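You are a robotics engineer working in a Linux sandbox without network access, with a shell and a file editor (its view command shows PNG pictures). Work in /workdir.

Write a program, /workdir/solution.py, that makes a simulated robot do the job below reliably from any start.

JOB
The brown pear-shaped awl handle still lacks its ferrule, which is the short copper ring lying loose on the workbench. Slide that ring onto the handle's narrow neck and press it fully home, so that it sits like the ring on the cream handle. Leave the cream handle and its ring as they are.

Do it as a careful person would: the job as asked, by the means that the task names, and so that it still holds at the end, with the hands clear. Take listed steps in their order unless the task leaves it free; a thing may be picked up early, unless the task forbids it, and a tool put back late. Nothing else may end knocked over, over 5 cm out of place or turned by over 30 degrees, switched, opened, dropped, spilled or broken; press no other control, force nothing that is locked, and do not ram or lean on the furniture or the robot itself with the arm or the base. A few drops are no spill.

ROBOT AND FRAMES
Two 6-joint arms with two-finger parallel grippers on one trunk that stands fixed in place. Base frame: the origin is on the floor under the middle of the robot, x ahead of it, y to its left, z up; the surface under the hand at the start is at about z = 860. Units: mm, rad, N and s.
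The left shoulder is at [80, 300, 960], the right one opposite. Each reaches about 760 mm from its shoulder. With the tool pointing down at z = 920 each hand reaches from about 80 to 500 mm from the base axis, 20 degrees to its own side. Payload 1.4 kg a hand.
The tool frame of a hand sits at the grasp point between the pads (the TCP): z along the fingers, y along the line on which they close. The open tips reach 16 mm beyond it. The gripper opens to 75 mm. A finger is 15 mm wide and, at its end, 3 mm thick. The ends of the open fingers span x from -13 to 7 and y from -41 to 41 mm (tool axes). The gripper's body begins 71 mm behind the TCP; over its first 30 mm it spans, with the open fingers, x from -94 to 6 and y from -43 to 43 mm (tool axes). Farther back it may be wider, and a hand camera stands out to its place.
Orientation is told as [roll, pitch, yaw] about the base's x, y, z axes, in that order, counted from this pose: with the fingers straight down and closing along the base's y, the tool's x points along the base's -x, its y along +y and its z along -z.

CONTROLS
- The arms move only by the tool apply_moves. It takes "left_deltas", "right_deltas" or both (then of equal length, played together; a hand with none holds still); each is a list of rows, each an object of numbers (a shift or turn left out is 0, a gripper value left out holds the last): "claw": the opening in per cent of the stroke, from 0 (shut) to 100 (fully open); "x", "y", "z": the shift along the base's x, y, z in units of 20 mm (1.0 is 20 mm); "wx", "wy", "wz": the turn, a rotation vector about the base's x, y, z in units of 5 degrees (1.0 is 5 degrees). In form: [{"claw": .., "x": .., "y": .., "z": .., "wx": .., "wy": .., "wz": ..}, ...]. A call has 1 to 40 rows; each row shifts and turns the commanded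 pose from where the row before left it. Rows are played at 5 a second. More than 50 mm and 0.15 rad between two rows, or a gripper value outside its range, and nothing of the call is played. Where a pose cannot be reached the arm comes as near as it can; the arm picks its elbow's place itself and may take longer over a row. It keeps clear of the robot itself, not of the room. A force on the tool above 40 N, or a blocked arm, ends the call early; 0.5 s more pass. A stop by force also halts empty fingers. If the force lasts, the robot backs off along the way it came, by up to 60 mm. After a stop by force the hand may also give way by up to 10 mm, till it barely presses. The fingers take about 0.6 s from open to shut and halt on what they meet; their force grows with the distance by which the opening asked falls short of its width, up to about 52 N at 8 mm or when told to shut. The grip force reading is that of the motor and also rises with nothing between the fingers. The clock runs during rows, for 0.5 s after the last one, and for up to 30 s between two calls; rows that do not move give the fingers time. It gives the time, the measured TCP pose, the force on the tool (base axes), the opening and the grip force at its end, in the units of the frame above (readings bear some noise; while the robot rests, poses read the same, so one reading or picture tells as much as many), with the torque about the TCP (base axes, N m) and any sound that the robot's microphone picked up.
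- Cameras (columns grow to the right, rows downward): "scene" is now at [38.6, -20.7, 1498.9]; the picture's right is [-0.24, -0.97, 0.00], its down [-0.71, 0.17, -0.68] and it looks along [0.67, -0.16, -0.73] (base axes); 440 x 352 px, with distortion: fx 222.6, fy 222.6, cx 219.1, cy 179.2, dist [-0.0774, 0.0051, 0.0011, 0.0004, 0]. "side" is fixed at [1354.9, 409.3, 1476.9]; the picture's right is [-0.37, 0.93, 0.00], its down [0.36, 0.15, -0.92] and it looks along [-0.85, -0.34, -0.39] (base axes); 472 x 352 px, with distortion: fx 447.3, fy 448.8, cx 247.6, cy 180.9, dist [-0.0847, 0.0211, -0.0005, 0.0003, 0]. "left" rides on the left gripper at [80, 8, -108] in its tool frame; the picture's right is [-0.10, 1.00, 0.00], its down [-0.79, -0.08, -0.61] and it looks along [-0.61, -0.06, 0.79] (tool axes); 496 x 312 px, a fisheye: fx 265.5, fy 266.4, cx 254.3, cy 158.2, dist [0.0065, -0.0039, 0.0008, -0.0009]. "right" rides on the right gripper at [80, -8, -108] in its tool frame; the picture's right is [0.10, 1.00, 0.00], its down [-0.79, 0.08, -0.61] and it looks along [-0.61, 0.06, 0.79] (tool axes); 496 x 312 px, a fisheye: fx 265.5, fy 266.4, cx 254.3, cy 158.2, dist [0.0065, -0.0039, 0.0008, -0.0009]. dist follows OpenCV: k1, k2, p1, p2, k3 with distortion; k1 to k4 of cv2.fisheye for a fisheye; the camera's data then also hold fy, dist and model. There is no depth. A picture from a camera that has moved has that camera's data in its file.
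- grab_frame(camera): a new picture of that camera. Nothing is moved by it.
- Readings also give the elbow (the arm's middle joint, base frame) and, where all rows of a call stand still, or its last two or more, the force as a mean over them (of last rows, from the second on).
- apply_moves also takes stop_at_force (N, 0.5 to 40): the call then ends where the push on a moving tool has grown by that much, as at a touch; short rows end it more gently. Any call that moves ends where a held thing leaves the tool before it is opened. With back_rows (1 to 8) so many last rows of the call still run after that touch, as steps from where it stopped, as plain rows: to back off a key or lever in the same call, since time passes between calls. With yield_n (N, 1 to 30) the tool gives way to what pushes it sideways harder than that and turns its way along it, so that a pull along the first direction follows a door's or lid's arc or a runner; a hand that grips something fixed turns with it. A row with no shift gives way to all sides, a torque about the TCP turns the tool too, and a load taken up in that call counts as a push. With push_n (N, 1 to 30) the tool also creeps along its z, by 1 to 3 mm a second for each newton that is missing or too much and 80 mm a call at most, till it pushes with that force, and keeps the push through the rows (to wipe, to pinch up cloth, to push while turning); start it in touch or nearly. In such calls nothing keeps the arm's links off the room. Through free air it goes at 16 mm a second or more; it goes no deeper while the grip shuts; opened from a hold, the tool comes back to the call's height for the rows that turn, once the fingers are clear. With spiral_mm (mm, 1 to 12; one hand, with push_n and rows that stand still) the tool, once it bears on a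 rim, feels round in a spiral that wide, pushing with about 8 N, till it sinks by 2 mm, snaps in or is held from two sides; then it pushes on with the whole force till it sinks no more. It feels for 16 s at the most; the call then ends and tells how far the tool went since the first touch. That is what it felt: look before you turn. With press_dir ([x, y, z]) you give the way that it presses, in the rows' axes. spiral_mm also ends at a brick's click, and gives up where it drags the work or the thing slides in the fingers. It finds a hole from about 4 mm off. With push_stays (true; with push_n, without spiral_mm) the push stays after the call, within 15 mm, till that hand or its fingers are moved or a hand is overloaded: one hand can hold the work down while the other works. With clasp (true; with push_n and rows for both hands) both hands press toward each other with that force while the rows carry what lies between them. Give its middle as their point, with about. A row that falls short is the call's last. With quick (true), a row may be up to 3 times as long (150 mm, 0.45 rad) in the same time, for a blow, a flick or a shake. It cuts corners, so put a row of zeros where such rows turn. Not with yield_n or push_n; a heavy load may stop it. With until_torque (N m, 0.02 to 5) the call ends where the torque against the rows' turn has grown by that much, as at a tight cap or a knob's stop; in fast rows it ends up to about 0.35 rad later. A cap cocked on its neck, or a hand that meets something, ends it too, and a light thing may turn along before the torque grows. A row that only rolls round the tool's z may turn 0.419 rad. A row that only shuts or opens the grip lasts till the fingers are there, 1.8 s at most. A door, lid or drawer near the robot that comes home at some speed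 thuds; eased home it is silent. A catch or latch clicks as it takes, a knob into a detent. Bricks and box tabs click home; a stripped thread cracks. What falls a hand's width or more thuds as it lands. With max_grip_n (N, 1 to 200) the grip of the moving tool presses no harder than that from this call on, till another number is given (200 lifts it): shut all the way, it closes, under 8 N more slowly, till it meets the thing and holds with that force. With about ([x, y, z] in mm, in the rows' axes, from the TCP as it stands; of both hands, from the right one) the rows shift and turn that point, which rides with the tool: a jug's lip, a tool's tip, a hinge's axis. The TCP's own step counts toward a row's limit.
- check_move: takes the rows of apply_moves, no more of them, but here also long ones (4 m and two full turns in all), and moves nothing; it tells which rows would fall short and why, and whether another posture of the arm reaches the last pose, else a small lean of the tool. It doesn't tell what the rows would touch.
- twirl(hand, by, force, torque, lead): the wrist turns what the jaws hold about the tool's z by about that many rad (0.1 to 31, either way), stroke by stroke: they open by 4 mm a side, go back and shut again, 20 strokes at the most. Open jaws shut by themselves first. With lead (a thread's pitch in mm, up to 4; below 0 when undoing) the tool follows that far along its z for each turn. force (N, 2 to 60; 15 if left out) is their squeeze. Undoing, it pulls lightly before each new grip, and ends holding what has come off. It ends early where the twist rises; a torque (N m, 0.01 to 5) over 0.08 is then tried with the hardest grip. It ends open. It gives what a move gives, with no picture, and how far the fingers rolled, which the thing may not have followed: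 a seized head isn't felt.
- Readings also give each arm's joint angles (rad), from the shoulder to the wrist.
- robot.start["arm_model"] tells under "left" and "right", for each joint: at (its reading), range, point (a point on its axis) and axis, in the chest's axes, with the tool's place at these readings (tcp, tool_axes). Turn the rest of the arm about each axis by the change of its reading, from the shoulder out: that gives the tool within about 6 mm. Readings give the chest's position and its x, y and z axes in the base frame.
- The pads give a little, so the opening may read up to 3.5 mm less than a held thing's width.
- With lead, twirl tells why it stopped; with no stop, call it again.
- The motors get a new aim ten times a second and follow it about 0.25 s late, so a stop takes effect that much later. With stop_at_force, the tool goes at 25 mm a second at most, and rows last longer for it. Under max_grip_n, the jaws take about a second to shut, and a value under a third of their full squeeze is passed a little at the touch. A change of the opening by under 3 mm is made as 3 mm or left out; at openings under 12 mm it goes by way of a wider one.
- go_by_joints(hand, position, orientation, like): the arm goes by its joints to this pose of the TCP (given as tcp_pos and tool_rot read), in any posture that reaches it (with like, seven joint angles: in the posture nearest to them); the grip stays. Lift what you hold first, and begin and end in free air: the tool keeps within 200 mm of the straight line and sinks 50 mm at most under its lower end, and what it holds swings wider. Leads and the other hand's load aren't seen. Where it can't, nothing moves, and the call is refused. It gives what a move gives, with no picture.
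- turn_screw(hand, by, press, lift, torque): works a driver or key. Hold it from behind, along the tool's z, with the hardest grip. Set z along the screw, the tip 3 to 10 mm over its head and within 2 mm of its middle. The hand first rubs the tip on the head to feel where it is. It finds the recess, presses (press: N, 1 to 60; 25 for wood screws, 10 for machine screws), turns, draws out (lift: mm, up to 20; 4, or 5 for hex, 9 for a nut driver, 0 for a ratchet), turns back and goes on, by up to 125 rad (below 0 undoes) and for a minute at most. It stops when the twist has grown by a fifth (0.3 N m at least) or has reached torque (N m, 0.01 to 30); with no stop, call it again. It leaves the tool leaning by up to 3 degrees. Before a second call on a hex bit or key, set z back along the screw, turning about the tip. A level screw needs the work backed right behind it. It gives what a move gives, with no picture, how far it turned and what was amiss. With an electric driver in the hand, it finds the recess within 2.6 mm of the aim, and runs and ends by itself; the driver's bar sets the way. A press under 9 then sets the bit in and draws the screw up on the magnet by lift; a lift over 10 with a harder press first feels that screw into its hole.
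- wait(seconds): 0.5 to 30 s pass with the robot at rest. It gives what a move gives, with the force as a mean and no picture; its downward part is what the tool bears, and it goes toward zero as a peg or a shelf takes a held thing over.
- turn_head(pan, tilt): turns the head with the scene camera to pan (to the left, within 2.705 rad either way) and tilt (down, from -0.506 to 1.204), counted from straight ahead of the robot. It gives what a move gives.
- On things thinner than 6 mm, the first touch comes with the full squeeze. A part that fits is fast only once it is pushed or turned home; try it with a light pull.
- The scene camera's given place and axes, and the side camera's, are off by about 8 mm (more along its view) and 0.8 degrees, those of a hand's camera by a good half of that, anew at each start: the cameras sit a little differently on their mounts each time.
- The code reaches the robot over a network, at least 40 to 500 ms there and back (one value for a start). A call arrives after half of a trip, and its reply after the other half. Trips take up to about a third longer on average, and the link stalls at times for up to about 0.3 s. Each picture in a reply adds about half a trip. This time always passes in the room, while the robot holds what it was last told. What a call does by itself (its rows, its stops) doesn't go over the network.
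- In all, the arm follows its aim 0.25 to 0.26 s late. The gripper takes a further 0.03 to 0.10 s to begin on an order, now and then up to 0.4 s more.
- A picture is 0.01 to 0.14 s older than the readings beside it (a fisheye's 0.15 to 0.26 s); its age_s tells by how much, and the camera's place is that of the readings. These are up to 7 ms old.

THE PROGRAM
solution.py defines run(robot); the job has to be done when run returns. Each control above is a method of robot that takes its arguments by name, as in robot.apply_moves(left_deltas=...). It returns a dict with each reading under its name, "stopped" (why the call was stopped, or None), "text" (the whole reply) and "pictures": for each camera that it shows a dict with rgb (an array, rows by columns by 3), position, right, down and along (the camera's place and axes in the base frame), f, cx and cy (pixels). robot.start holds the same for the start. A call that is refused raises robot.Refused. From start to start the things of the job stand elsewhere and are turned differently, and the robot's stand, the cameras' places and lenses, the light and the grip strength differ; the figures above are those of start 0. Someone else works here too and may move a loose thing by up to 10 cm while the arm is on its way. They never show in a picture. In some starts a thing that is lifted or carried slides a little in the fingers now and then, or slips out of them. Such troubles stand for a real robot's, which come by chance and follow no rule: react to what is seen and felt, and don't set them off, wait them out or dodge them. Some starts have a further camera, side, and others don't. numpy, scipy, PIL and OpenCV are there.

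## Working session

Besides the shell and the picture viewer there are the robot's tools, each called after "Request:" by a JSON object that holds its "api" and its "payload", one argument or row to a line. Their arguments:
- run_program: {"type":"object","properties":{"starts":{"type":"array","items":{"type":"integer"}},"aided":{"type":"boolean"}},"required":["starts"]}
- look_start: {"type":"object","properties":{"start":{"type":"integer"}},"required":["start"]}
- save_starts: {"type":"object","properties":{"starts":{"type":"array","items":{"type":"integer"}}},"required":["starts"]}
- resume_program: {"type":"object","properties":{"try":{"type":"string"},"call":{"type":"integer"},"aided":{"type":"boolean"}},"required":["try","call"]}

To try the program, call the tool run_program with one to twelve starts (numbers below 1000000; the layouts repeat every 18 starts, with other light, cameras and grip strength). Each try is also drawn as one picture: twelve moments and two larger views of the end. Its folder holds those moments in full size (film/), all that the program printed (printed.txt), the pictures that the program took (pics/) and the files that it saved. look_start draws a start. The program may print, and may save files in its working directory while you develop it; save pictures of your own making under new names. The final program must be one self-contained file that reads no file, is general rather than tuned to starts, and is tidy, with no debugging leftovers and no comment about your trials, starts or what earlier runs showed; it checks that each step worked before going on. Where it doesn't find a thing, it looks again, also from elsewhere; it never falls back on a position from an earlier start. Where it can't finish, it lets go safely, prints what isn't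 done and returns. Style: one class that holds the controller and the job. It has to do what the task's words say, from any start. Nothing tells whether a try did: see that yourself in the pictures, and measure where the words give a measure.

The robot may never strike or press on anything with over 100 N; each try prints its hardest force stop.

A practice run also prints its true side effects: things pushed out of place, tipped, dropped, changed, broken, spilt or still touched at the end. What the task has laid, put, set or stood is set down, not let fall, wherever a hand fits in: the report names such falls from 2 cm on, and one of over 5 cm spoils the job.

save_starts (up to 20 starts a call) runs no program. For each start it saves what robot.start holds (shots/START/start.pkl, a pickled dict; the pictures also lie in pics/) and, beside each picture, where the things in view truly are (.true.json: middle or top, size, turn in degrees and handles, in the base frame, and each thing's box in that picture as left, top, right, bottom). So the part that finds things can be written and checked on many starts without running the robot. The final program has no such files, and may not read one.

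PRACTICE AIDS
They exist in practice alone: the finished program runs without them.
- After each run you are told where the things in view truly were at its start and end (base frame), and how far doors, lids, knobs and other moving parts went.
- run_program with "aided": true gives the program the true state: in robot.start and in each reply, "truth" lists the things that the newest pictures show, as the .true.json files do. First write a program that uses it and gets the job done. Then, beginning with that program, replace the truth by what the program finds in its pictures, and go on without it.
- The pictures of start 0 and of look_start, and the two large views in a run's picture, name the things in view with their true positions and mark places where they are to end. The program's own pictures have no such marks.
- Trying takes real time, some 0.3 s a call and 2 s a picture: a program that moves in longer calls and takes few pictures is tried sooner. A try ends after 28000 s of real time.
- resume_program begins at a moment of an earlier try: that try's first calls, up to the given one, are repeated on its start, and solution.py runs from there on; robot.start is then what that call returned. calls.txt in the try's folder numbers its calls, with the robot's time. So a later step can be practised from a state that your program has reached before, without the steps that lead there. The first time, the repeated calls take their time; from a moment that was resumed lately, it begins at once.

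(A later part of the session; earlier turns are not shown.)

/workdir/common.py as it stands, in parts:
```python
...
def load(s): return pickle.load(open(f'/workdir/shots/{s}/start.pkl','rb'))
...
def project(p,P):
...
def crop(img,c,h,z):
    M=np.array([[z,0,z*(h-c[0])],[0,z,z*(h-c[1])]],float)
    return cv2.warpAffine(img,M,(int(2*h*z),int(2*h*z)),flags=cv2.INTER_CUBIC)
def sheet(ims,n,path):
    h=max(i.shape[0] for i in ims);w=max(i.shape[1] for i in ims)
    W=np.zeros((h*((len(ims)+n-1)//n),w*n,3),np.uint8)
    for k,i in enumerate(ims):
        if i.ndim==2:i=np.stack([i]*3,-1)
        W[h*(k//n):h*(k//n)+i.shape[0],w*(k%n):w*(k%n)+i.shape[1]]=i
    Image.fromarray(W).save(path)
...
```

Request:
{"api": "run_program", "payload": {
  "starts": [1,3,5,6,9,13,16,22],
  "aided": true
}}

```text
start 1: the program ran to its end; ended at 28 s after 23 calls; force stops 0; side effects: none; picture: runs/005_start1/film.png
truly, at the start (base frame, mm): walnut awl handle middle [639.0, 102.0, 900.0], turned -87.0 degrees; caliper slider middle [505.0, -351.0, 864.0], slid to -0.0 (shut 0.0, open 120.0); sliding caliper middle [554.0, -314.0, 863.0], turned 45.0 degrees; half-inch copper pipe middle [580.0, -361.0, 868.0], turned -134.0 degrees; copper ferrule middle [552.0, -57.0, 867.0], turned -135.0 degrees; pencil middle [686.0, -233.0, 864.0], turned -50.0 degrees; steel awl shaft middle [672.0, -417.0, 862.0], turned 140.0 degrees; paint brush middle [583.0, -548.0, 868.0], turned -45.0 degrees; cherry blank middle [742.0, -184.0, 880.0], turned -48.0 degrees; wooden mallet middle [781.0, -477.0, 890.0], turned -135.0 degrees; maple blank middle [792.0, -127.0, 880.0], turned -43.0 degrees; maple awl handle middle [849.0, -297.0, 900.0], turned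 -135.0 degrees
truly, at the end (base frame, mm): walnut awl handle middle [639.0, 102.0, 900.0], turned -87.0 degrees; copper ferrule middle [552.0, -57.0, 867.0], turned -135.0 degrees; pencil middle [686.0, -233.0, 864.0], turned -50.0 degrees; sliding caliper middle [554.0, -314.0, 863.0], turned 45.0 degrees; cherry blank middle [742.0, -184.0, 880.0], turned -48.0 degrees; caliper slider middle [505.0, -351.0, 864.0], slid to -0.0 (shut 0.0, open 120.0); maple blank middle [792.0, -127.0, 880.0], turned -43.0 degrees; half-inch copper pipe middle [580.0, -361.0, 868.0], turned -134.0 degrees; steel awl shaft middle [636.0, -381.0, 862.0], turned -45.0 degrees; steel awl shaft middle [672.0, -417.0, 862.0], turned 140.0 degrees; copper ferrule middle [849.0, -297.0, 933.0], turned -135.0 degrees; maple awl handle middle [849.0, -297.0, 900.0], turned -135.0 degrees; round-nose scraper middle [927.0, -148.0, 877.0], turned -47.0 degrees
truly, parts that move: caliper slider slides from 0 (shut) to 120 (open) mm: -0 at the start, -0 to -0 on the way, -0 at the end

start 3: the program ran to its end; ended at 29 s after 23 calls; force stops 0; side effects: none; picture: runs/005_start3/film.png
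truly, at the start (base frame, mm): walnut awl handle middle [514.0, 151.0, 900.0], turned -40.0 degrees; copper ferrule middle [630.0, -50.0, 867.0], turned -90.0 degrees; caliper slider middle [806.0, -291.0, 864.0], slid to -0.0 (shut 0.0, open 120.0); sliding caliper middle [814.0, -230.0, 863.0], turned 90.0 degrees
truly, at the end (base frame, mm): walnut awl handle middle [514.0, 151.0, 900.0], turned -40.0 degrees; copper ferrule middle [630.0, -50.0, 867.0], turned -90.0 degrees; pencil middle [850.0, -80.0, 864.0], turned -5.0 degrees; cherry blank middle [855.0, -5.0, 880.0], turned -3.0 degrees; sliding caliper middle [814.0, -230.0, 863.0], turned 90.0 degrees; maple blank middle [850.0, 70.0, 880.0], turned 2.0 degrees; caliper slider middle [806.0, -291.0, 864.0], slid to -0.0 (shut 0.0, open 120.0); half-inch copper pipe middle [865.0, -245.0, 868.0], turned -89.0 degrees; steel awl shaft middle [919.0, -220.0, 862.0], turned 0.0 degrees
truly, parts that move: caliper slider slides from 0 (shut) to 120 (open) mm: -0 at the start, -0 to -0 on the way, -0 at the end

start 5: the program ran to its end; ended at 23 s after 23 calls; force stops 0; side effects: none; picture: runs/005_start5/film.png
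truly, at the start (base frame, mm): walnut awl handle middle [635.0, 175.0, 900.0], turned 60.0 degrees; caliper slider middle [505.0, -280.0, 864.0], slid to -0.0 (shut 0.0, open 120.0); sliding caliper middle [554.0, -243.0, 863.0], turned 45.0 degrees; half-inch copper pipe middle [580.0, -290.0, 868.0], turned -134.0 degrees; steel awl shaft middle [636.0, -311.0, 862.0], turned -45.0 degrees; paint brush middle [583.0, -477.0, 868.0], turned -45.0 degrees; steel awl shaft middle [672.0, -346.0, 862.0], turned 140.0 degrees; pencil middle [686.0, -163.0, 864.0], turned -50.0 degrees; copper ferrule middle [552.0, 14.0, 867.0], turned -135.0 degrees; wooden mallet middle [781.0, -407.0, 890.0], turned -135.0 degrees; cherry blank middle [742.0, -113.0, 880.0], turned -48.0 degrees
truly, at the end (base frame, mm): walnut awl handle middle [635.0, 175.0, 900.0], turned 60.0 degrees; copper ferrule middle [556.0, 16.0, 867.0], turned -133.0 degrees; pencil middle [686.0, -163.0, 864.0], turned -50.0 degrees; sliding caliper middle [554.0, -243.0, 863.0], turned 45.0 degrees; cherry blank middle [742.0, -113.0, 880.0], turned -48.0 degrees; caliper slider middle [505.0, -280.0, 864.0], slid to -0.0 (shut 0.0, open 120.0); half-inch copper pipe middle [580.0, -290.0, 868.0], turned -134.0 degrees; maple blank middle [792.0, -57.0, 880.0], turned -43.0 degrees; steel awl shaft middle [636.0, -311.0, 862.0], turned -45.0 degrees; steel awl shaft middle [672.0, -346.0, 862.0], turned 140.0 degrees; copper ferrule middle [849.0, -226.0, 933.0], turned -135.0 degrees; maple awl handle middle [849.0, -226.0, 900.0], turned -135.0 degrees; round-nose scraper middle [927.0, -77.0, 877.0], turned -47.0 degrees
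truly, parts that move: caliper slider slides from 0 (shut) to 120 (open) mm: -0 at the start, -0 to -0 on the way, -0 at the end

start 6: the program ran to its end; ended at 23 s after 23 calls; force stops 0; side effects: none; picture: runs/005_start6/film.png
truly, at the start (base frame, mm): walnut awl handle middle [527.0, 64.0, 900.0], turned 6.0 degrees; caliper slider middle [505.0, -351.0, 864.0], slid to -0.0 (shut 0.0, open 120.0); sliding caliper middle [554.0, -314.0, 863.0], turned 45.0 degrees; half-inch copper pipe middle [580.0, -361.0, 868.0], turned -134.0 degrees; copper ferrule middle [552.0, -57.0, 867.0], turned -135.0 degrees; pencil middle [686.0, -233.0, 864.0], turned -50.0 degrees; steel awl shaft middle [672.0, -417.0, 862.0], turned 140.0 degrees; paint brush middle [583.0, -548.0, 868.0], turned -45.0 degrees; cherry blank middle [742.0, -184.0, 880.0], turned -48.0 degrees; wooden mallet middle [781.0, -477.0, 890.0], turned -135.0 degrees; maple blank middle [792.0, -127.0, 880.0], turned -43.0 degrees
truly, at the end (base frame, mm): walnut awl handle middle [527.0, 64.0, 900.0], turned 6.0 degrees; copper ferrule middle [552.0, -57.0, 867.0], turned -135.0 degrees; pencil middle [686.0, -233.0, 864.0], turned -50.0 degrees; sliding caliper middle [554.0, -314.0, 863.0], turned 45.0 degrees; cherry blank middle [742.0, -184.0, 880.0], turned -48.0 degrees; caliper slider middle [505.0, -351.0, 864.0], slid to -0.0 (shut 0.0, open 120.0); maple blank middle [792.0, -127.0, 880.0], turned -43.0 degrees; half-inch copper pipe middle [580.0, -361.0, 868.0], turned -134.0 degrees; steel awl shaft middle [636.0, -381.0, 862.0], turned -45.0 degrees; steel awl shaft middle [672.0, -417.0, 862.0], turned 140.0 degrees; copper ferrule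 middle [849.0, -297.0, 933.0], turned -135.0 degrees; maple awl handle middle [849.0, -297.0, 900.0], turned -135.0 degrees; round-nose scraper middle [927.0, -148.0, 877.0], turned -47.0 degrees
truly, parts that move: caliper slider slides from 0 (shut) to 120 (open) mm: -0 at the start, -0 to -0 on the way, -0 at the end

start 9: the program ran to its end; ended at 33 s after 23 calls; force stops 0; side effects: none; picture: runs/005_start9/film.png
truly, at the start (base frame, mm): walnut awl handle middle [693.0, 38.0, 900.0], turned -147.0 degrees; caliper slider middle [541.0, -316.0, 864.0], slid to -0.0 (shut 0.0, open 120.0); sliding caliper middle [590.0, -279.0, 863.0], turned 45.0 degrees; half-inch copper pipe middle [615.0, -325.0, 868.0], turned -134.0 degrees; steel awl shaft middle [671.0, -346.0, 862.0], turned -45.0 degrees; paint brush middle [619.0, -513.0, 868.0], turned -45.0 degrees; steel awl shaft middle [707.0, -382.0, 862.0], turned 140.0 degrees; copper ferrule middle [587.0, -21.0, 867.0], turned -135.0 degrees; pencil middle [721.0, -198.0, 864.0], turned -50.0 degrees; cherry blank middle [778.0, -148.0, 880.0], turned -48.0 degrees; wooden mallet middle [817.0, -442.0, 890.0], turned -135.0 degrees
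truly, at the end (base frame, mm): walnut awl handle middle [693.0, 38.0, 900.0], turned -147.0 degrees; copper ferrule middle [587.0, -21.0, 867.0], turned -135.0 degrees; pencil middle [721.0, -198.0, 864.0], turned -50.0 degrees; sliding caliper middle [590.0, -279.0, 863.0], turned 45.0 degrees; cherry blank middle [778.0, -148.0, 880.0], turned -48.0 degrees; caliper slider middle [541.0, -316.0, 864.0], slid to -0.0 (shut 0.0, open 120.0); maple blank middle [827.0, -92.0, 880.0], turned -43.0 degrees; half-inch copper pipe middle [615.0, -325.0, 868.0], turned -134.0 degrees; steel awl shaft middle [671.0, -346.0, 862.0], turned -45.0 degrees; copper ferrule middle [884.0, -262.0, 933.0], turned -135.0 degrees; maple awl handle middle [884.0, -262.0, 900.0], turned -135.0 degrees
truly, parts that move: caliper slider slides from 0 (shut) to 120 (open) mm: -0 at the start, -0 to -0 on the way, -0 at the end

start 13: the program ran to its end; ended at 27 s after 23 calls; force stops 0; side effects: none; picture: runs/005_start13/film.png
truly, at the start (base frame, mm): walnut awl handle middle [675.0, -44.0, 900.0], turned 58.0 degrees; caliper slider middle [505.0, -351.0, 864.0], slid to -0.0 (shut 0.0, open 120.0); sliding caliper middle [554.0, -314.0, 863.0], turned 45.0 degrees; half-inch copper pipe middle [580.0, -361.0, 868.0], turned -134.0 degrees; steel awl shaft middle [636.0, -381.0, 862.0], turned -45.0 degrees; copper ferrule middle [552.0, -57.0, 867.0], turned -135.0 degrees; pencil middle [686.0, -233.0, 864.0], turned -50.0 degrees; steel awl shaft middle [672.0, -417.0, 862.0], turned 140.0 degrees; paint brush middle [583.0, -548.0, 868.0], turned -45.0 degrees; cherry blank middle [742.0, -184.0, 880.0], turned -48.0 degrees; wooden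 mallet middle [781.0, -477.0, 890.0], turned -135.0 degrees; maple blank middle [792.0, -127.0, 880.0], turned -43.0 degrees
truly, at the end (base frame, mm): walnut awl handle middle [675.0, -44.0, 900.0], turned 58.0 degrees; copper ferrule middle [552.0, -57.0, 867.0], turned -135.0 degrees; pencil middle [686.0, -233.0, 864.0], turned -50.0 degrees; sliding caliper middle [554.0, -314.0, 863.0], turned 45.0 degrees; cherry blank middle [742.0, -184.0, 880.0], turned -48.0 degrees; caliper slider middle [505.0, -351.0, 864.0], slid to -0.0 (shut 0.0, open 120.0); maple blank middle [792.0, -127.0, 880.0], turned -43.0 degrees; half-inch copper pipe middle [580.0, -361.0, 868.0], turned -134.0 degrees; steel awl shaft middle [636.0, -381.0, 862.0], turned -45.0 degrees; steel awl shaft middle [672.0, -417.0, 862.0], turned 140.0 degrees; copper ferrule middle [849.0, -297.0, 933.0], turned -135.0 degrees; maple awl handle middle [849.0, -297.0, 900.0], turned -135.0 degrees; round-nose scraper middle [927.0, -148.0, 877.0], turned -47.0 degrees
truly, parts that move: caliper slider slides from 0 (shut) to 120 (open) mm: -0 at the start, -0 to -0 on the way, -0 at the end

start 16: the program ran to its end; ended at 27 s after 23 calls; force stops 0; side effects: none; picture: runs/005_start16/film.png
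truly, at the start (base frame, mm): walnut awl handle middle [679.0, 173.0, 900.0], turned 53.0 degrees; caliper slider middle [541.0, -316.0, 864.0], slid to -0.0 (shut 0.0, open 120.0); sliding caliper middle [590.0, -279.0, 863.0], turned 45.0 degrees; half-inch copper pipe middle [615.0, -325.0, 868.0], turned -134.0 degrees; steel awl shaft middle [671.0, -346.0, 862.0], turned -45.0 degrees; paint brush middle [619.0, -513.0, 868.0], turned -45.0 degrees; steel awl shaft middle [707.0, -382.0, 862.0], turned 140.0 degrees; copper ferrule middle [587.0, -21.0, 867.0], turned -135.0 degrees; pencil middle [721.0, -198.0, 864.0], turned -50.0 degrees; cherry blank middle [778.0, -148.0, 880.0], turned -48.0 degrees; wooden mallet middle [817.0, -442.0, 890.0], turned -135.0 degrees
truly, at the end (base frame, mm): walnut awl handle middle [679.0, 173.0, 900.0], turned 53.0 degrees; copper ferrule middle [587.0, -21.0, 867.0], turned -135.0 degrees; pencil middle [721.0, -198.0, 864.0], turned -50.0 degrees; sliding caliper middle [590.0, -279.0, 863.0], turned 45.0 degrees; cherry blank middle [778.0, -148.0, 880.0], turned -48.0 degrees; caliper slider middle [541.0, -316.0, 864.0], slid to -0.0 (shut 0.0, open 120.0); maple blank middle [827.0, -92.0, 880.0], turned -43.0 degrees; half-inch copper pipe middle [615.0, -325.0, 868.0], turned -134.0 degrees; steel awl shaft middle [671.0, -346.0, 862.0], turned -45.0 degrees; steel awl shaft middle [707.0, -382.0, 862.0], turned 140.0 degrees; copper ferrule middle [884.0, -262.0, 933.0], turned -135.0 degrees; maple awl handle middle [884.0, -262.0, 900.0], turned -135.0 degrees; round-nose scraper middle [963.0, -113.0, 877.0], turned -47.0 degrees
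truly, parts that move: caliper slider slides from 0 (shut) to 120 (open) mm: -0 at the start, -0 to -0 on the way, -0 at the end

start 22: the program ran to its end; ended at 31 s after 23 calls; force stops 0; side effects: none; picture: runs/005_start22/film.png
truly, at the start (base frame, mm): walnut awl handle middle [548.0, 126.0, 900.0], turned -52.0 degrees; copper ferrule middle [480.0, -100.0, 867.0], turned -90.0 degrees; sliding caliper middle [664.0, -280.0, 863.0], turned 90.0 degrees; caliper slider middle [656.0, -341.0, 864.0], slid to -0.0 (shut 0.0, open 120.0); speed dial middle [632.0, 494.0, 967.0], turned to 0.0 degrees (shut 0.0, open 270.0); half-inch copper pipe middle [715.0, -295.0, 868.0], turned -89.0 degrees; pencil middle [700.0, -130.0, 864.0], turned -5.0 degrees; lathe switch middle [637.0, 542.0, 965.0], turned to -16.0 degrees (shut -16.0, open 16.0); steel awl shaft middle [769.0, -270.0, 862.0], turned 0.0 degrees; spindle gouge middle [811.0, 237.0, 877.0], turned -1.0 degrees; cherry blank middle [705.0, -55.0, 880.0], turned -3.0 degrees; maple blank middle [700.0, 20.0, 880.0], turned 2.0 degrees; roughing gouge middle [811.0, 305.0, 877.0], turned 2.0 degrees; parting tool middle [811.0, 169.0, 877.0], turned 1.0 degrees; steel awl shaft middle [820.0, -270.0, 862.0], turned -175.0 degrees
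truly, at the end (base frame, mm): walnut awl handle middle [548.0, 126.0, 900.0], turned -52.0 degrees; copper ferrule middle [480.0, -100.0, 867.0], turned -90.0 degrees; pencil middle [700.0, -130.0, 864.0], turned -5.0 degrees; cherry blank middle [705.0, -55.0, 880.0], turned -3.0 degrees; speed dial middle [632.0, 494.0, 967.0], turned to 0.0 degrees (shut 0.0, open 270.0); sliding caliper middle [664.0, -280.0, 863.0], turned 90.0 degrees; maple blank middle [700.0, 20.0, 880.0], turned 2.0 degrees; caliper slider middle [656.0, -341.0, 864.0], slid to -0.0 (shut 0.0, open 120.0); lathe switch middle [637.0, 542.0, 965.0], turned to -16.0 degrees (shut -16.0, open 16.0); half-inch copper pipe middle [715.0, -295.0, 868.0], turned -89.0 degrees; steel awl shaft middle [769.0, -270.0, 862.0], turned 0.0 degrees; spindle gouge middle [811.0, 237.0, 877.0], turned -1.0 degrees; steel awl shaft middle [820.0, -270.0, 862.0], turned -175.0 degrees; copper ferrule middle [860.0, -60.0, 933.0], turned -90.0 degrees; parting tool middle [811.0, 169.0, 877.0], turned 1.0 degrees; roughing gouge middle [811.0, 305.0, 877.0], turned 2.0 degrees
truly, parts that move: caliper slider slides from 0 (shut) to 120 (open) mm: -0 at the start, -0 to -0 on the way, -0 at the end; speed dial turns from 0 (shut) to 270 (open) degrees: 0 at the start, 0 to 0 on the way, 0 at the end; lathe switch turns from -16 (shut) to 16 (open) degrees: -16 at the start, -16 to -16 on the way, -16 at the end
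```

```bash
cd /workdir; python3 -c "
from common import *
ims=[]
for s in (5,9,13):
    D=pickle.load(open(f'runs/005_start{s}/data.pkl','rb'))
    for d in D:
        p=d['pic'];im=p['rgb'].copy()
        for n,c in d['T'].items():
            for dz in ((-40,40) if 'handle' in n else (7,)):
                x=project(p,c+[0,0,dz]);cv2.circle(im,(int(x[0]),int(x[1])),2,(0,255,0),-1)
        if d['tag'] in('survey','h_mid','h_near','r_mid','r_near'): ims.append(im[::-1,::-1])
sheet(ims,3,'pics/a.png')"
```

```text
(no output)
```

View /workdir/pics/a.png

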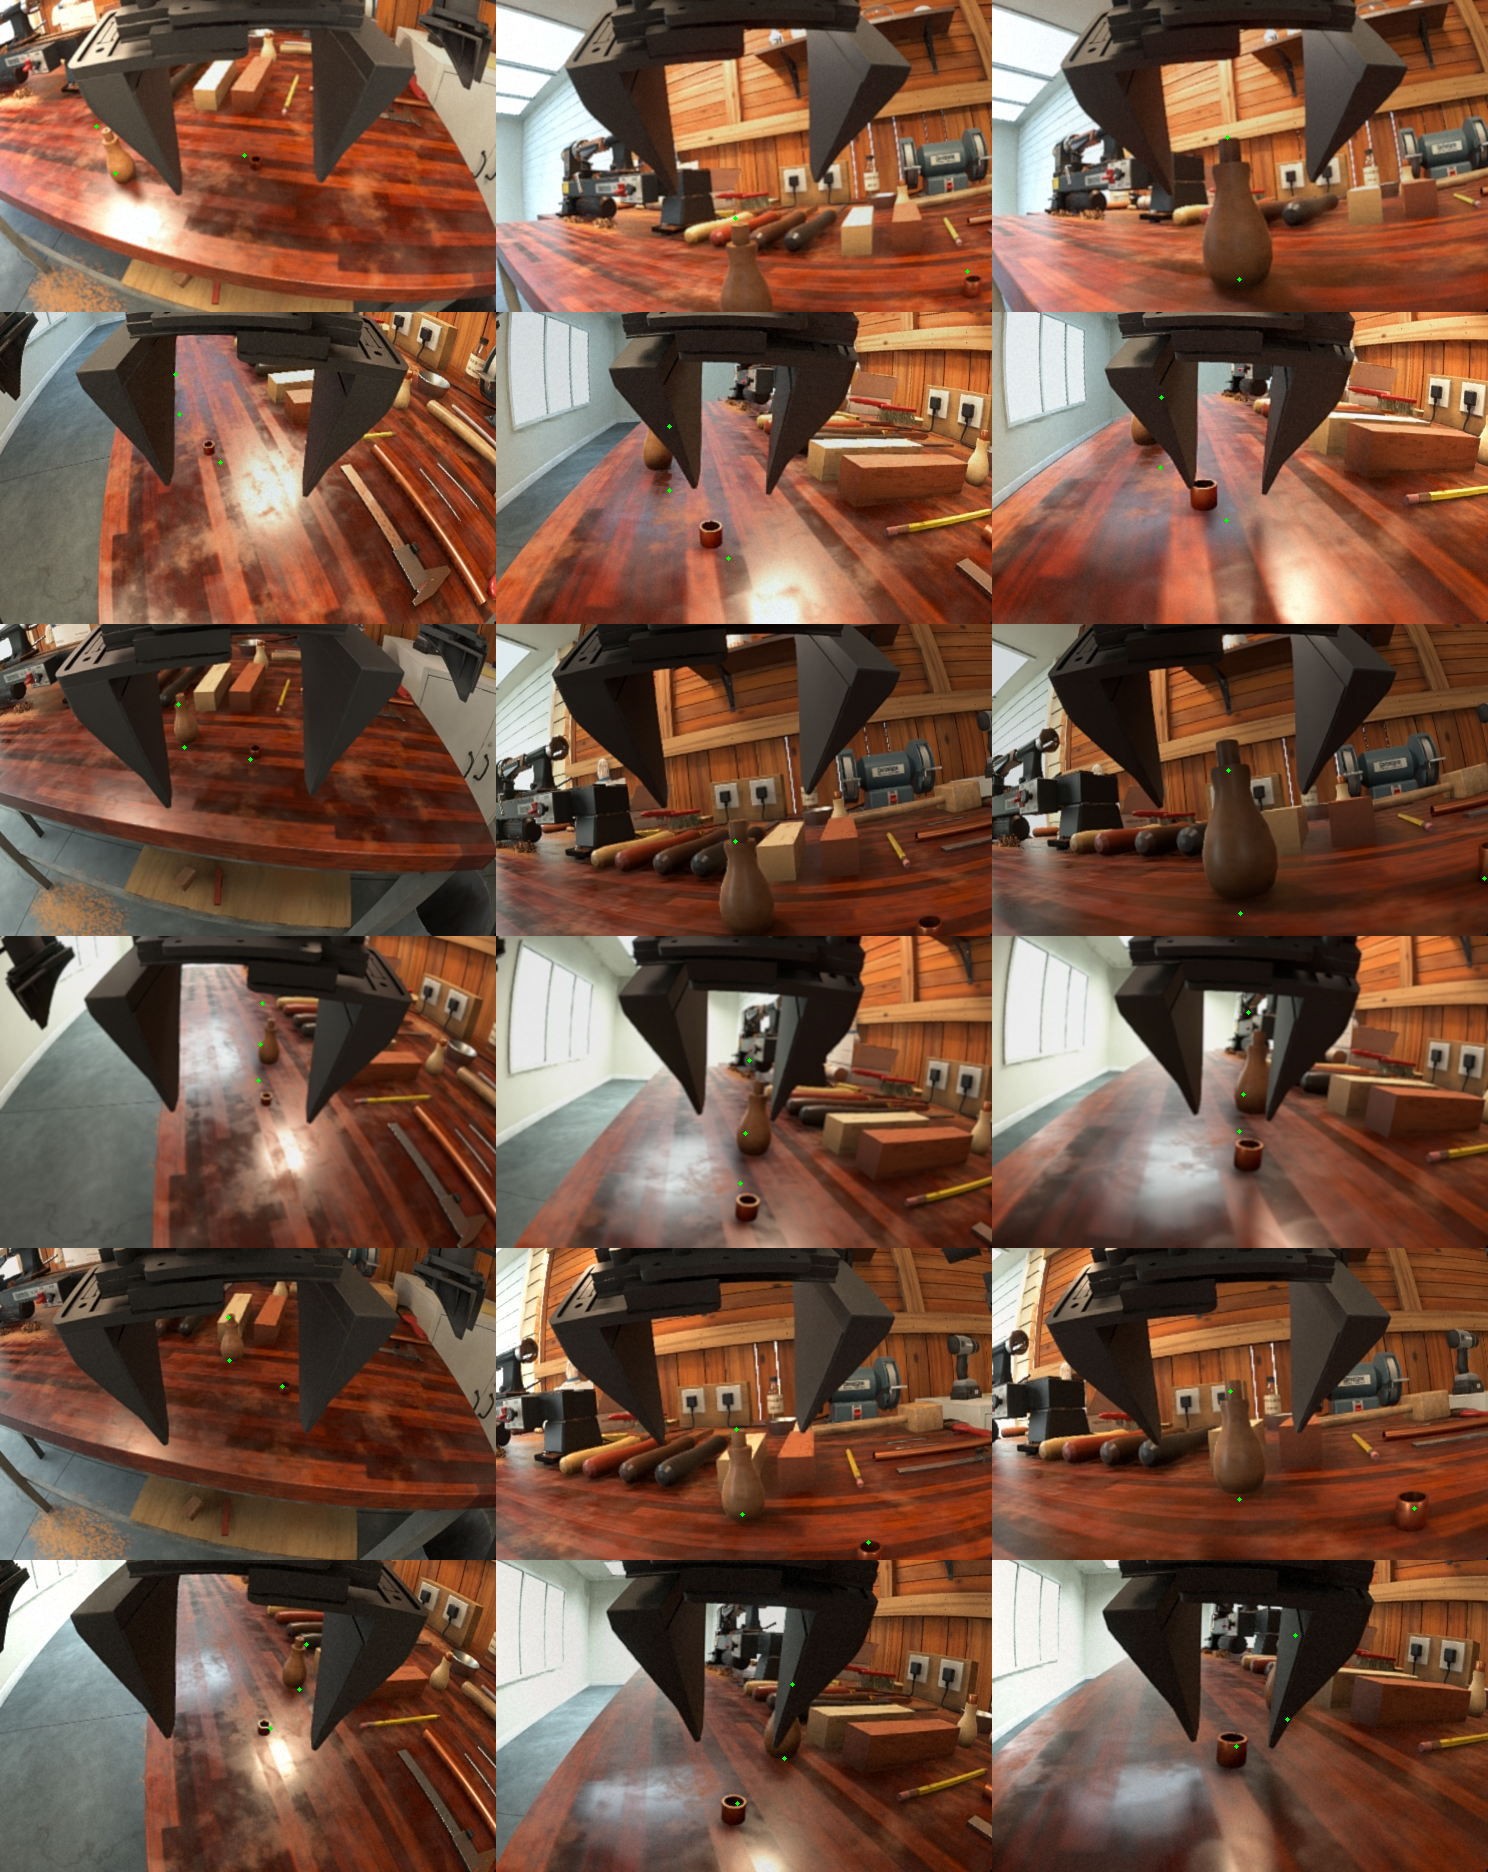

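```bash
cd /workdir; python3 -c "
from common import *
ims=[]
for s,tag,n in ((9,'h_near',0),(13,'h_near',0),(5,'h_far',0),(16,'h_far',0),(13,'scene',0),(6,'scene',0),(9,'survey',0),(1,'h_near',0)):
    d=[d for d in pickle.load(open(f'runs/005_start{s}/data.pkl','rb')) if d['tag']==tag][0]
    p=d['pic'];c=d['T']['walnut awl handle'];x=project(p,c);h=65*265/np.linalg.norm(c-p['position'])
    f=cv2.GaussianBlur(p['rgb'].astype(np.float32),(0,0),.7);R,G,B=f.transpose(2,0,1)
    l=np.log(f+8)
    u8=lambda a:np.clip(a*255,0,255).astype(np.uint8)
    hue=(G-B)/(np.abs(R-B)+10)
    for im in (p['rgb'],u8(hue*1.6),u8((l[...,0]-l[...,1])),u8((l[...,0]-2*l[...,1]+l[...,2])+.4)):
        ims.append(crop(im,x,h,80/h))
sheet(ims,8,'pics/a.png')"
```

```text
(no output)
```

View /workdir/pics/a.png

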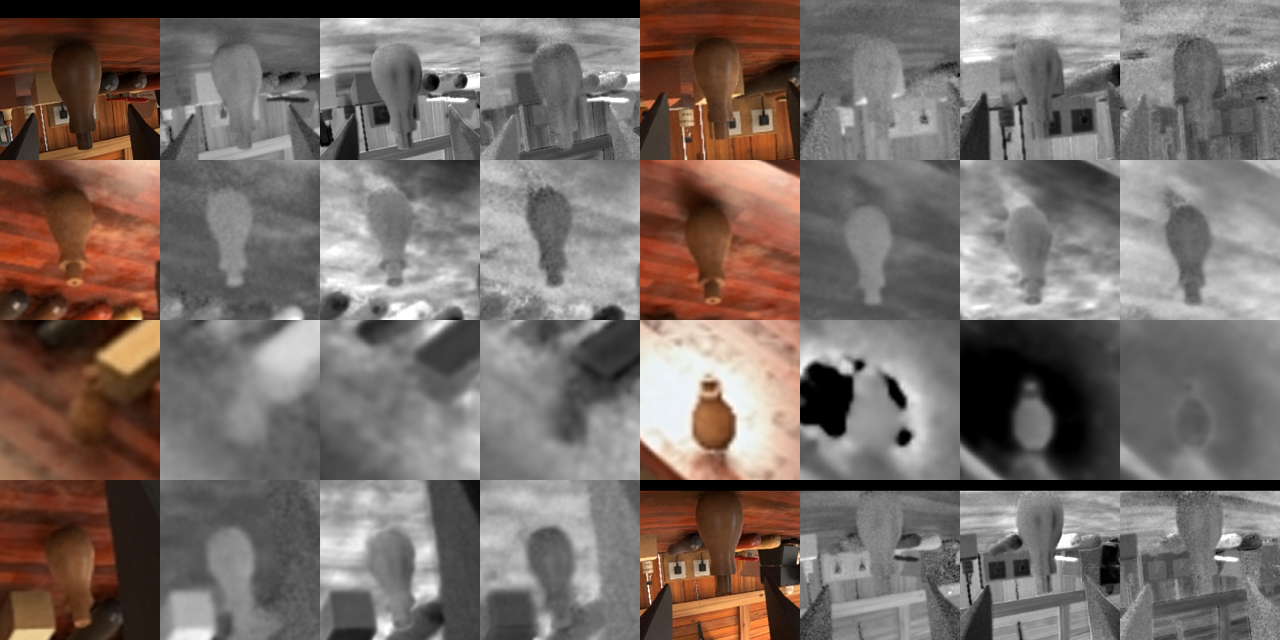

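```bash
cd /workdir; cat > vis.py <<'E'
import numpy as np, cv2
from scipy.ndimage import gaussian_filter1d
from scipy.spatial.transform import Rotation as Rot
UP=np.array([0.,0,1])
HZ=np.array([0,2,5,9,14,19,25,31,37,43,49,55,60,63.5,66])
HR=np.array([12,14.3,16.5,18.2,19.2,19.5,18.9,17.3,15,12.6,10.8,9.9,10,10.3,10.2])
NECK_R,NECK_Z=6.1,80.
RING_R,BORE_R,RING_H=7.95,6.3,14.
def unit(v): return v/(np.linalg.norm(v,axis=-1,keepdims=True)+1e-12)
def project(p,P):
    d=np.asarray(P,float)-p['position']
    x,y,z=d@p['right'],d@p['down'],d@p['along'];k=p['dist']
    if p['model']=='fisheye':
        r=np.hypot(x,y)+1e-9;t=np.arctan2(r,z);s=t*t
        g=t*(1+s*(k[0]+s*(k[1]+s*(k[2]+s*k[3]))))/r
        u,v=x*g,y*g
    else:
        a,b=x/z,y/z;s=a*a+b*b;g=1+s*(k[0]+s*(k[1]+s*k[4]))
        u=a*g+2*k[2]*a*b+k[3]*(s+2*a*a);v=b*g+k[2]*(s+2*b*b)+2*k[3]*a*b
    return np.stack([p['cx']+p['f']*u,p['cy']+p['fy']*v],-1)
def ray(p,px):
    px=np.asarray(px,float);K=np.array([[p['f'],0,p['cx']],[0,p['fy'],p['cy']],[0,0,1]])
    und=cv2.fisheye.undistortPoints if p['model']=='fisheye' else cv2.undistortPoints
    n=und(px.reshape(-1,1,2),K,np.asarray(p['dist'],float)).reshape(px.shape)
    return unit(n[...,:1]*p['right']+n[...,1:]*p['down']+p['along'])
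def sample(img,px):
    s=px.shape[:-1];m=px.reshape(-1,2).astype(np.float32);n=len(m);pad=-n%1000
    m=np.vstack([m,np.zeros((pad,2),np.float32)]).reshape(-1,1000,2)
    o=cv2.remap(img,m,None,cv2.INTER_LINEAR,borderMode=cv2.BORDER_REPLICATE)
    return o.reshape(n+pad,*img.shape[2:])[:n].reshape(s+img.shape[2:])
def frame(p,c,a):
    v=c-p['position'];h=v@a;e=v-h*a;rho=np.linalg.norm(e);e=e/rho
    return h,rho,e,np.cross(a,e)
def flank(p,c,a,z,r,s):
    """silhouette points of a turned surface with radius r and slope s at heights z"""
    h,rho,e,f=frame(p,c,a);co=(s*(h+z)-r)/rho;ok=np.abs(co)<1;z,r,s,co=z[ok],r[ok],s[ok],co[ok]
    P=[];N=[]
    for sg in(1,-1):
        d=co[:,None]*e+sg*np.sqrt(1-co*co)[:,None]*f
        P.append(c+z[:,None]*a+r[:,None]*d);N.append(unit(d-s[:,None]*a))
    return np.vstack(P),np.vstack(N)
def circle(p,c,a,z,r,n=48):
    h,rho,e,f=frame(p,c,a);t=(np.arange(n)[:,None]+.5)*2*np.pi/n
    d=np.cos(t)*e+np.sin(t)*f;P=c+z*a+r*d
    N=unit(np.cross(np.cross(a,d),P-p['position']))
    return P,N*np.sign(np.sum(N*d,1,keepdims=True))
def outer(p,c,a,P,N,radius):
    Q=P+.3*N;S=Q[:,None]+np.arange(-24,24.1,1.)[:,None]*unit(Q-p['position'])[:,None]-c
    z=S@a;ok=(np.sum(S*S,-1)-z*z>=radius(z)**2).all(1)
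    return P[ok],N[ok]
def thin(p,P,N,gap):
    x=project(p,P);keep=[];free=np.ones(len(x),bool)
    for i in range(len(x)):
        if free[i]: keep.append(i);free&=np.sum((x-x[i])**2,1)>gap*gap
    return P[keep],N[keep]
def handle_radius(z): return np.where((z<0)|(z>NECK_Z),0,np.where(z>HZ[-1],NECK_R,np.interp(z,HZ,HR)))
def handle_outline(p,c,a,gap=2.5,top=NECK_Z):
    from scipy.interpolate import CubicSpline
    sp=CubicSpline(HZ,HR,bc_type='natural');z=np.r_[np.arange(0,12,.15),np.arange(12,66,.5)];zn=np.arange(66.5,NECK_Z,.5)
    parts=[flank(p,c,a,z,sp(z),sp(z,1)),flank(p,c,a,zn,0*zn+NECK_R,0*zn),circle(p,c,a,0,HR[0]),circle(p,c,a,HZ[-1],HR[-1]),circle(p,c,a,NECK_Z,NECK_R)]
    P,N=outer(p,c,a,*map(np.vstack,zip(*parts)),handle_radius)
    ok=(P-c)@a<top+.01
    return thin(p,P[ok],N[ok],gap)
def ring_outline(p,c,a,gap=1.5):
    z=np.arange(.5,RING_H,.5)
    parts=[flank(p,c,a,z,0*z+RING_R,0*z),circle(p,c,a,0,RING_R),circle(p,c,a,RING_H,RING_R)]
    P,N=outer(p,c,a,*map(np.vstack,zip(*parts)),lambda z:np.where((z<0)|(z>RING_H),0,RING_R))
    Pb,Nb=circle(p,c,a,RING_H if (p['position']-c)@a>RING_H/2 else 0,BORE_R)
    P,N=thin(p,P,N,gap);Pb,Nb=thin(p,Pb,Nb,gap)
    return np.vstack([P,Pb]),np.vstack([N,Nb]),np.r_[np.zeros(len(P),bool),np.ones(len(Pb),bool)]
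def hue(f): return np.clip((f[...,1]-f[...,2])/(np.abs(f[...,0]-f[...,2])+10),0,.7)
def image_normals(p,P,N):
    x=project(p,P);t=unit(project(p,P+.1*np.cross(N,unit(P-p['position'])))-x);n=t[:,::-1]*[1,-1]
    return x,n*np.sign(np.sum(n*(project(p,P+.1*N)-x),1,keepdims=True))
def strips(p,x,n,w,along=1.):
    d=np.arange(-w-4,w+4.01,.5);t=n[:,::-1]*[1,-1];img=p['rgb'].astype(np.float32)
    px=x[:,None]+d[:,None]*n[:,None]
    return d,sum(sample(img,px+k*along*t[:,None]) for k in(-1,0,1))/3
MIX=np.array([[.33,.33,.33],[1.,-1,0],[0,1,-1]])
def edges(F,sig):
    """edge strength across strips of colour"""
    g=gaussian_filter1d(F,2*sig,1,order=1)*5*sig;m=gaussian_filter1d(F,2*sig+4,1)+10
    l=g/m
    e=np.sqrt(np.mean(l,-1)**2+6*(l[...,0]-l[...,1])**2+6*(l[...,1]-l[...,2])**2)
    return e,l
def jac(p,P,n,mid,a):
    h,rho,e,f=frame(p,mid,a);x=project(p,P)
    D=[np.broadcast_to(v,P.shape) for v in np.eye(3)]+[np.cross(v,P-mid) *np.pi/180 for v in(e,f)]
    return np.stack([np.sum((project(p,P+.1*d)-x)*n,1)*10 for d in D],1),np.array([e,f])
def lookup(S,d,off):
    k=np.clip((off-d[0])*2,0,len(d)-1.001);i=k.astype(int);fr=k-i;r=np.arange(len(S))
    return S[r,i]*(1-fr)+S[r,i+1]*fr
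def fit(p,kind,c,a,sig_pos=10.,sig_ang=4.,stages=((8,1.5),(4,1.),(2,.8),(1.5,.8)),mask=None,top=NECK_Z,a0=None,dbg=None):
    c0=c.copy();a0=a.copy() if a0 is None else a0;half=40. if kind=='handle' else 7.;mid0=c+half*a;rng=np.random.default_rng(0)
    H,W=p['rgb'].shape[:2]
    for w,sig in stages:
        if kind=='handle': P,N=handle_outline(p,c,a,top=top);bore=np.zeros(len(P),bool)
        else: P,N,bore=ring_outline(p,c,a)
        x,n=image_normals(p,P,N);ok=(x>3).all(1)&(x<[W-4,H-4]).all(1)
        if mask is not None: ok&=sample(mask,x)<.5
        if ok.sum()<12: return None
        P,x,n,bore=P[ok],x[ok],n[ok],bore[ok]
        d,F=strips(p,x,n,w);e,l=edges(F,sig)
        if kind=='ring': e=np.where(bore[:,None],np.maximum(l.mean(-1),0),e)
        S=e/(e+.3)
        if kind=='handle' and w>3:
            hg=-gaussian_filter1d(hue(F),2*sig,1,order=1)*5*sig;S=S+.7*np.clip(hg,0,None)/(np.abs(hg)+.1)
        mid=c+half*a;J,ax=jac(p,P,n,mid,a)
        prior=np.r_[[1/sig_pos]*3,[1/sig_ang]*2];now=np.r_[mid-mid0,ax@np.degrees(np.cross(a0,a))]
        A=J.T@J/len(J)+np.diag(prior**2)*(w/2)**2;Lc=np.linalg.cholesky(np.linalg.inv(A))
        best=np.zeros(5);sc=w*.45
        for it in range(7):
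            C=best+sc*rng.normal(size=(1500 if it<2 else 400,5))@Lc.T;C[0]=best
            v=lookup(S,d,C@J.T).sum(1)-.5*.3*np.sum(((now+C)*prior)**2,1)
            best=C[v.argmax()];sc*=.5
        a=Rot.from_rotvec(np.radians(best[3:]@ax)).apply(a);c=mid+best[:3]-half*a
    off=J@best;s0=lookup(S,d,off);side=.5*(lookup(S,d,off+2.5)+lookup(S,d,off-2.5))
    out=dict(c=c,a=a,q=float(np.mean(s0-side)),s=float(s0.mean()),n=len(P))
    if dbg is not None: dbg.update(P=P,x=x,n=n,S=S,d=d,off=off,J=J,bore=bore,e=e)
    return out
def handle_score(p,C,hu):
    """how well an upright handle with its foot at each C explains the hue"""
    v=unit(C+40*UP-p['position']);f=unit(np.cross(v,UP));u=np.cross(f,v)
    z=np.array([8,15,22,29,36,43,50,57,63.]);r=np.interp(z,HZ,HR);M=C[:,None]+z[:,None]*UP
    g=lambda Q:sample(hu,project(p,Q))
    mid=g(M);out=[]
    for sg in(1,-1):
        i=g(M+sg*(r-3.5)[:,None]*f[:,None]);o=g(M+sg*(r+4.5)[:,None]*f[:,None]);out.append(np.minimum(i,mid)-o)
    b=C+17*UP
    for an in(-.7,0,.7):
        dd=-np.cos(an)*u+np.sin(an)*f;out.append((g(b+14*dd)-g(b+24*dd))[:,None])
    D=np.clip(np.hstack(out),-.05,.12)
    return D.mean(1)-.35*D.std(1)-.4*mid.std(1)
E
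cat > dataset.py <<'E'
import pickle,glob
def items(tags=None):
    for f in sorted(glob.glob('/workdir/runs/005_start*/data.pkl')):
        s=int(f.split('start')[1].split('/')[0])
        for d in pickle.load(open(f,'rb')):
            if tags is None or d['tag'] in tags: d['s']=s;yield d
E
cat > t_handle.py <<'E'
from common import sheet,crop,pickle
from vis import *
from dataset import items
import time
def near(p,c,ang=7,scales=(.87,1,1.15)):
    v=c-p['position'];D=np.linalg.norm(v);f=unit(np.cross(v,UP));u=unit(np.cross(f,v));k=D*np.radians(ang)
    g=np.arange(-k,k,1.5);A,B=[m.reshape(-1,1) for m in np.meshgrid(g,g)]
    return np.vstack([p['position']+(v+A*f+B*u)*s for s in scales])
def draw(p,P,mid,h,size=110):
    x=project(p,mid);z=size/h;im=crop(p['rgb'],x,h,z)
    for q in (project(p,P)-x+h)*z: cv2.circle(im,(int(q[0]*16),int(q[1]*16)),12,(0,255,0),-1,cv2.LINE_AA,4)
    return im[::-1,::-1]
if __name__=='__main__':
  ims=[];res=[]
  for d in items(('h_far','h_mid','h_near')):
    p=d['pic'];c=d['T']['walnut awl handle']-40*UP;t0=time.time()
    hu=hue(cv2.GaussianBlur(p['rgb'].astype(np.float32),(0,0),1))
    C=near(p,c+40*UP)-40*UP;sc=handle_score(p,C,hu);c1=C[sc.argmax()]
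    dbg={};r=fit(p,'handle',c1,UP,sig_pos=20,dbg=dbg)
    print(d['s'],d['tag'],round(sc.max(),3),np.round(r['c']-c,1),np.round(np.degrees(r['a'][:2]),1),round(r['q'],3),round(r['s'],2),r['n'],round(time.time()-t0,2))
    mid=r['c']+40*r['a'];ims.append(draw(p,handle_outline(p,r['c'],r['a'],5)[0],mid,52*265/np.linalg.norm(mid-p['position'])));res.append((p,r))
  sheet(ims,6,'pics/a.png');pickle.dump(res,open('hfits.pkl','wb'))
E
python3 t_handle.py
```

```text
1 h_far 0.087 [-12.4   9.9  -9.8] [-0.6 -1.3] 0.228 0.57 62 0.24
1 h_mid 0.054 [ -8.5   7.2 -14.1] [-2.1  0.3] 0.276 0.65 54 0.06
1 h_near 0.018 [ -1.2   3.4 -14.2] [-4.   0.3] 0.175 0.57 120 0.1
13 h_far 0.031 [ 2.2 -4.7 15.2] [-4.3  2.7] 0.272 0.58 57 0.1
13 h_mid 0.027 [-41.8  22.2  35.1] [-2.7 -1.7] 0.103 0.43 99 0.1
13 h_near 0.02 [ 1.4 -2.9  7.1] [-1.8  0.6] 0.213 0.52 99 0.08
16 h_far 0.079 [  3.8 -11.    9.1] [1.1 0.2] 0.228 0.55 61 0.07
16 h_mid 0.068 [ 1.4 -1.7  9.8] [-2.1 -0.5] 0.225 0.57 78 0.07
16 h_near 0.039 [0.2 0.5 9.9] [-0.3 -1.6] 0.203 0.56 134 0.08
22 h_far 0.095 [-2.1  6.1 -5. ] [0. 2.] 0.276 0.66 62 0.06
22 h_mid 0.05 [-39.7  28.1 -11.8] [ 0.8 -3.8] 0.128 0.46 51 0.06
22 h_near 0.036 [ 9.6  4.5 -6.8] [0.1 1.3] 0.274 0.6 131 0.08
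3 h_far 0.109 [-9.3  7.1 -9.2] [-0.8  1. ] 0.306 0.67 61 0.06
3 h_mid 0.086 [  2.8   4.9 -11.7] [ 0.8 -0.3] 0.296 0.62 68 0.06
3 h_near 0.07 [  8.    4.4 -10.9] [-0.7 -0. ] 0.182 0.54 132 0.09
5 h_far 0.084 [-6. -7. -3.] [2.5 0.6] 0.195 0.53 62 0.07
5 h_mid 0.053 [-3.3 -1.3 -4. ] [-1.5 -0.3] 0.183 0.54 71 0.05
5 h_near 0.029 [  3.2  -4.5 -11.3] [-0.6 -2.1] 0.061 0.35 132 0.08
6 h_far 0.104 [ 2.4 -3.8  3. ] [ 1.5 -0.4] 0.22 0.58 63 0.08
6 h_mid 0.065 [ 2.8 -2.9  4.1] [-1.7  1. ] 0.257 0.59 81 0.08
6 h_near 0.016 [ 0.6 -1.5  3.1] [-1.6  1. ] 0.228 0.56 133 0.09
9 h_far 0.073 [-1.5 -5.6 17.2] [-1.6  3. ] 0.229 0.58 63 0.08
9 h_mid 0.034 [ 31.4 -16.9  -3.9] [2.3 4. ] 0.12 0.4 76 0.07
9 h_near 0.017 [10.9 -7.6  9.8] [-1.6  7. ] 0.118 0.4 129 0.09
```

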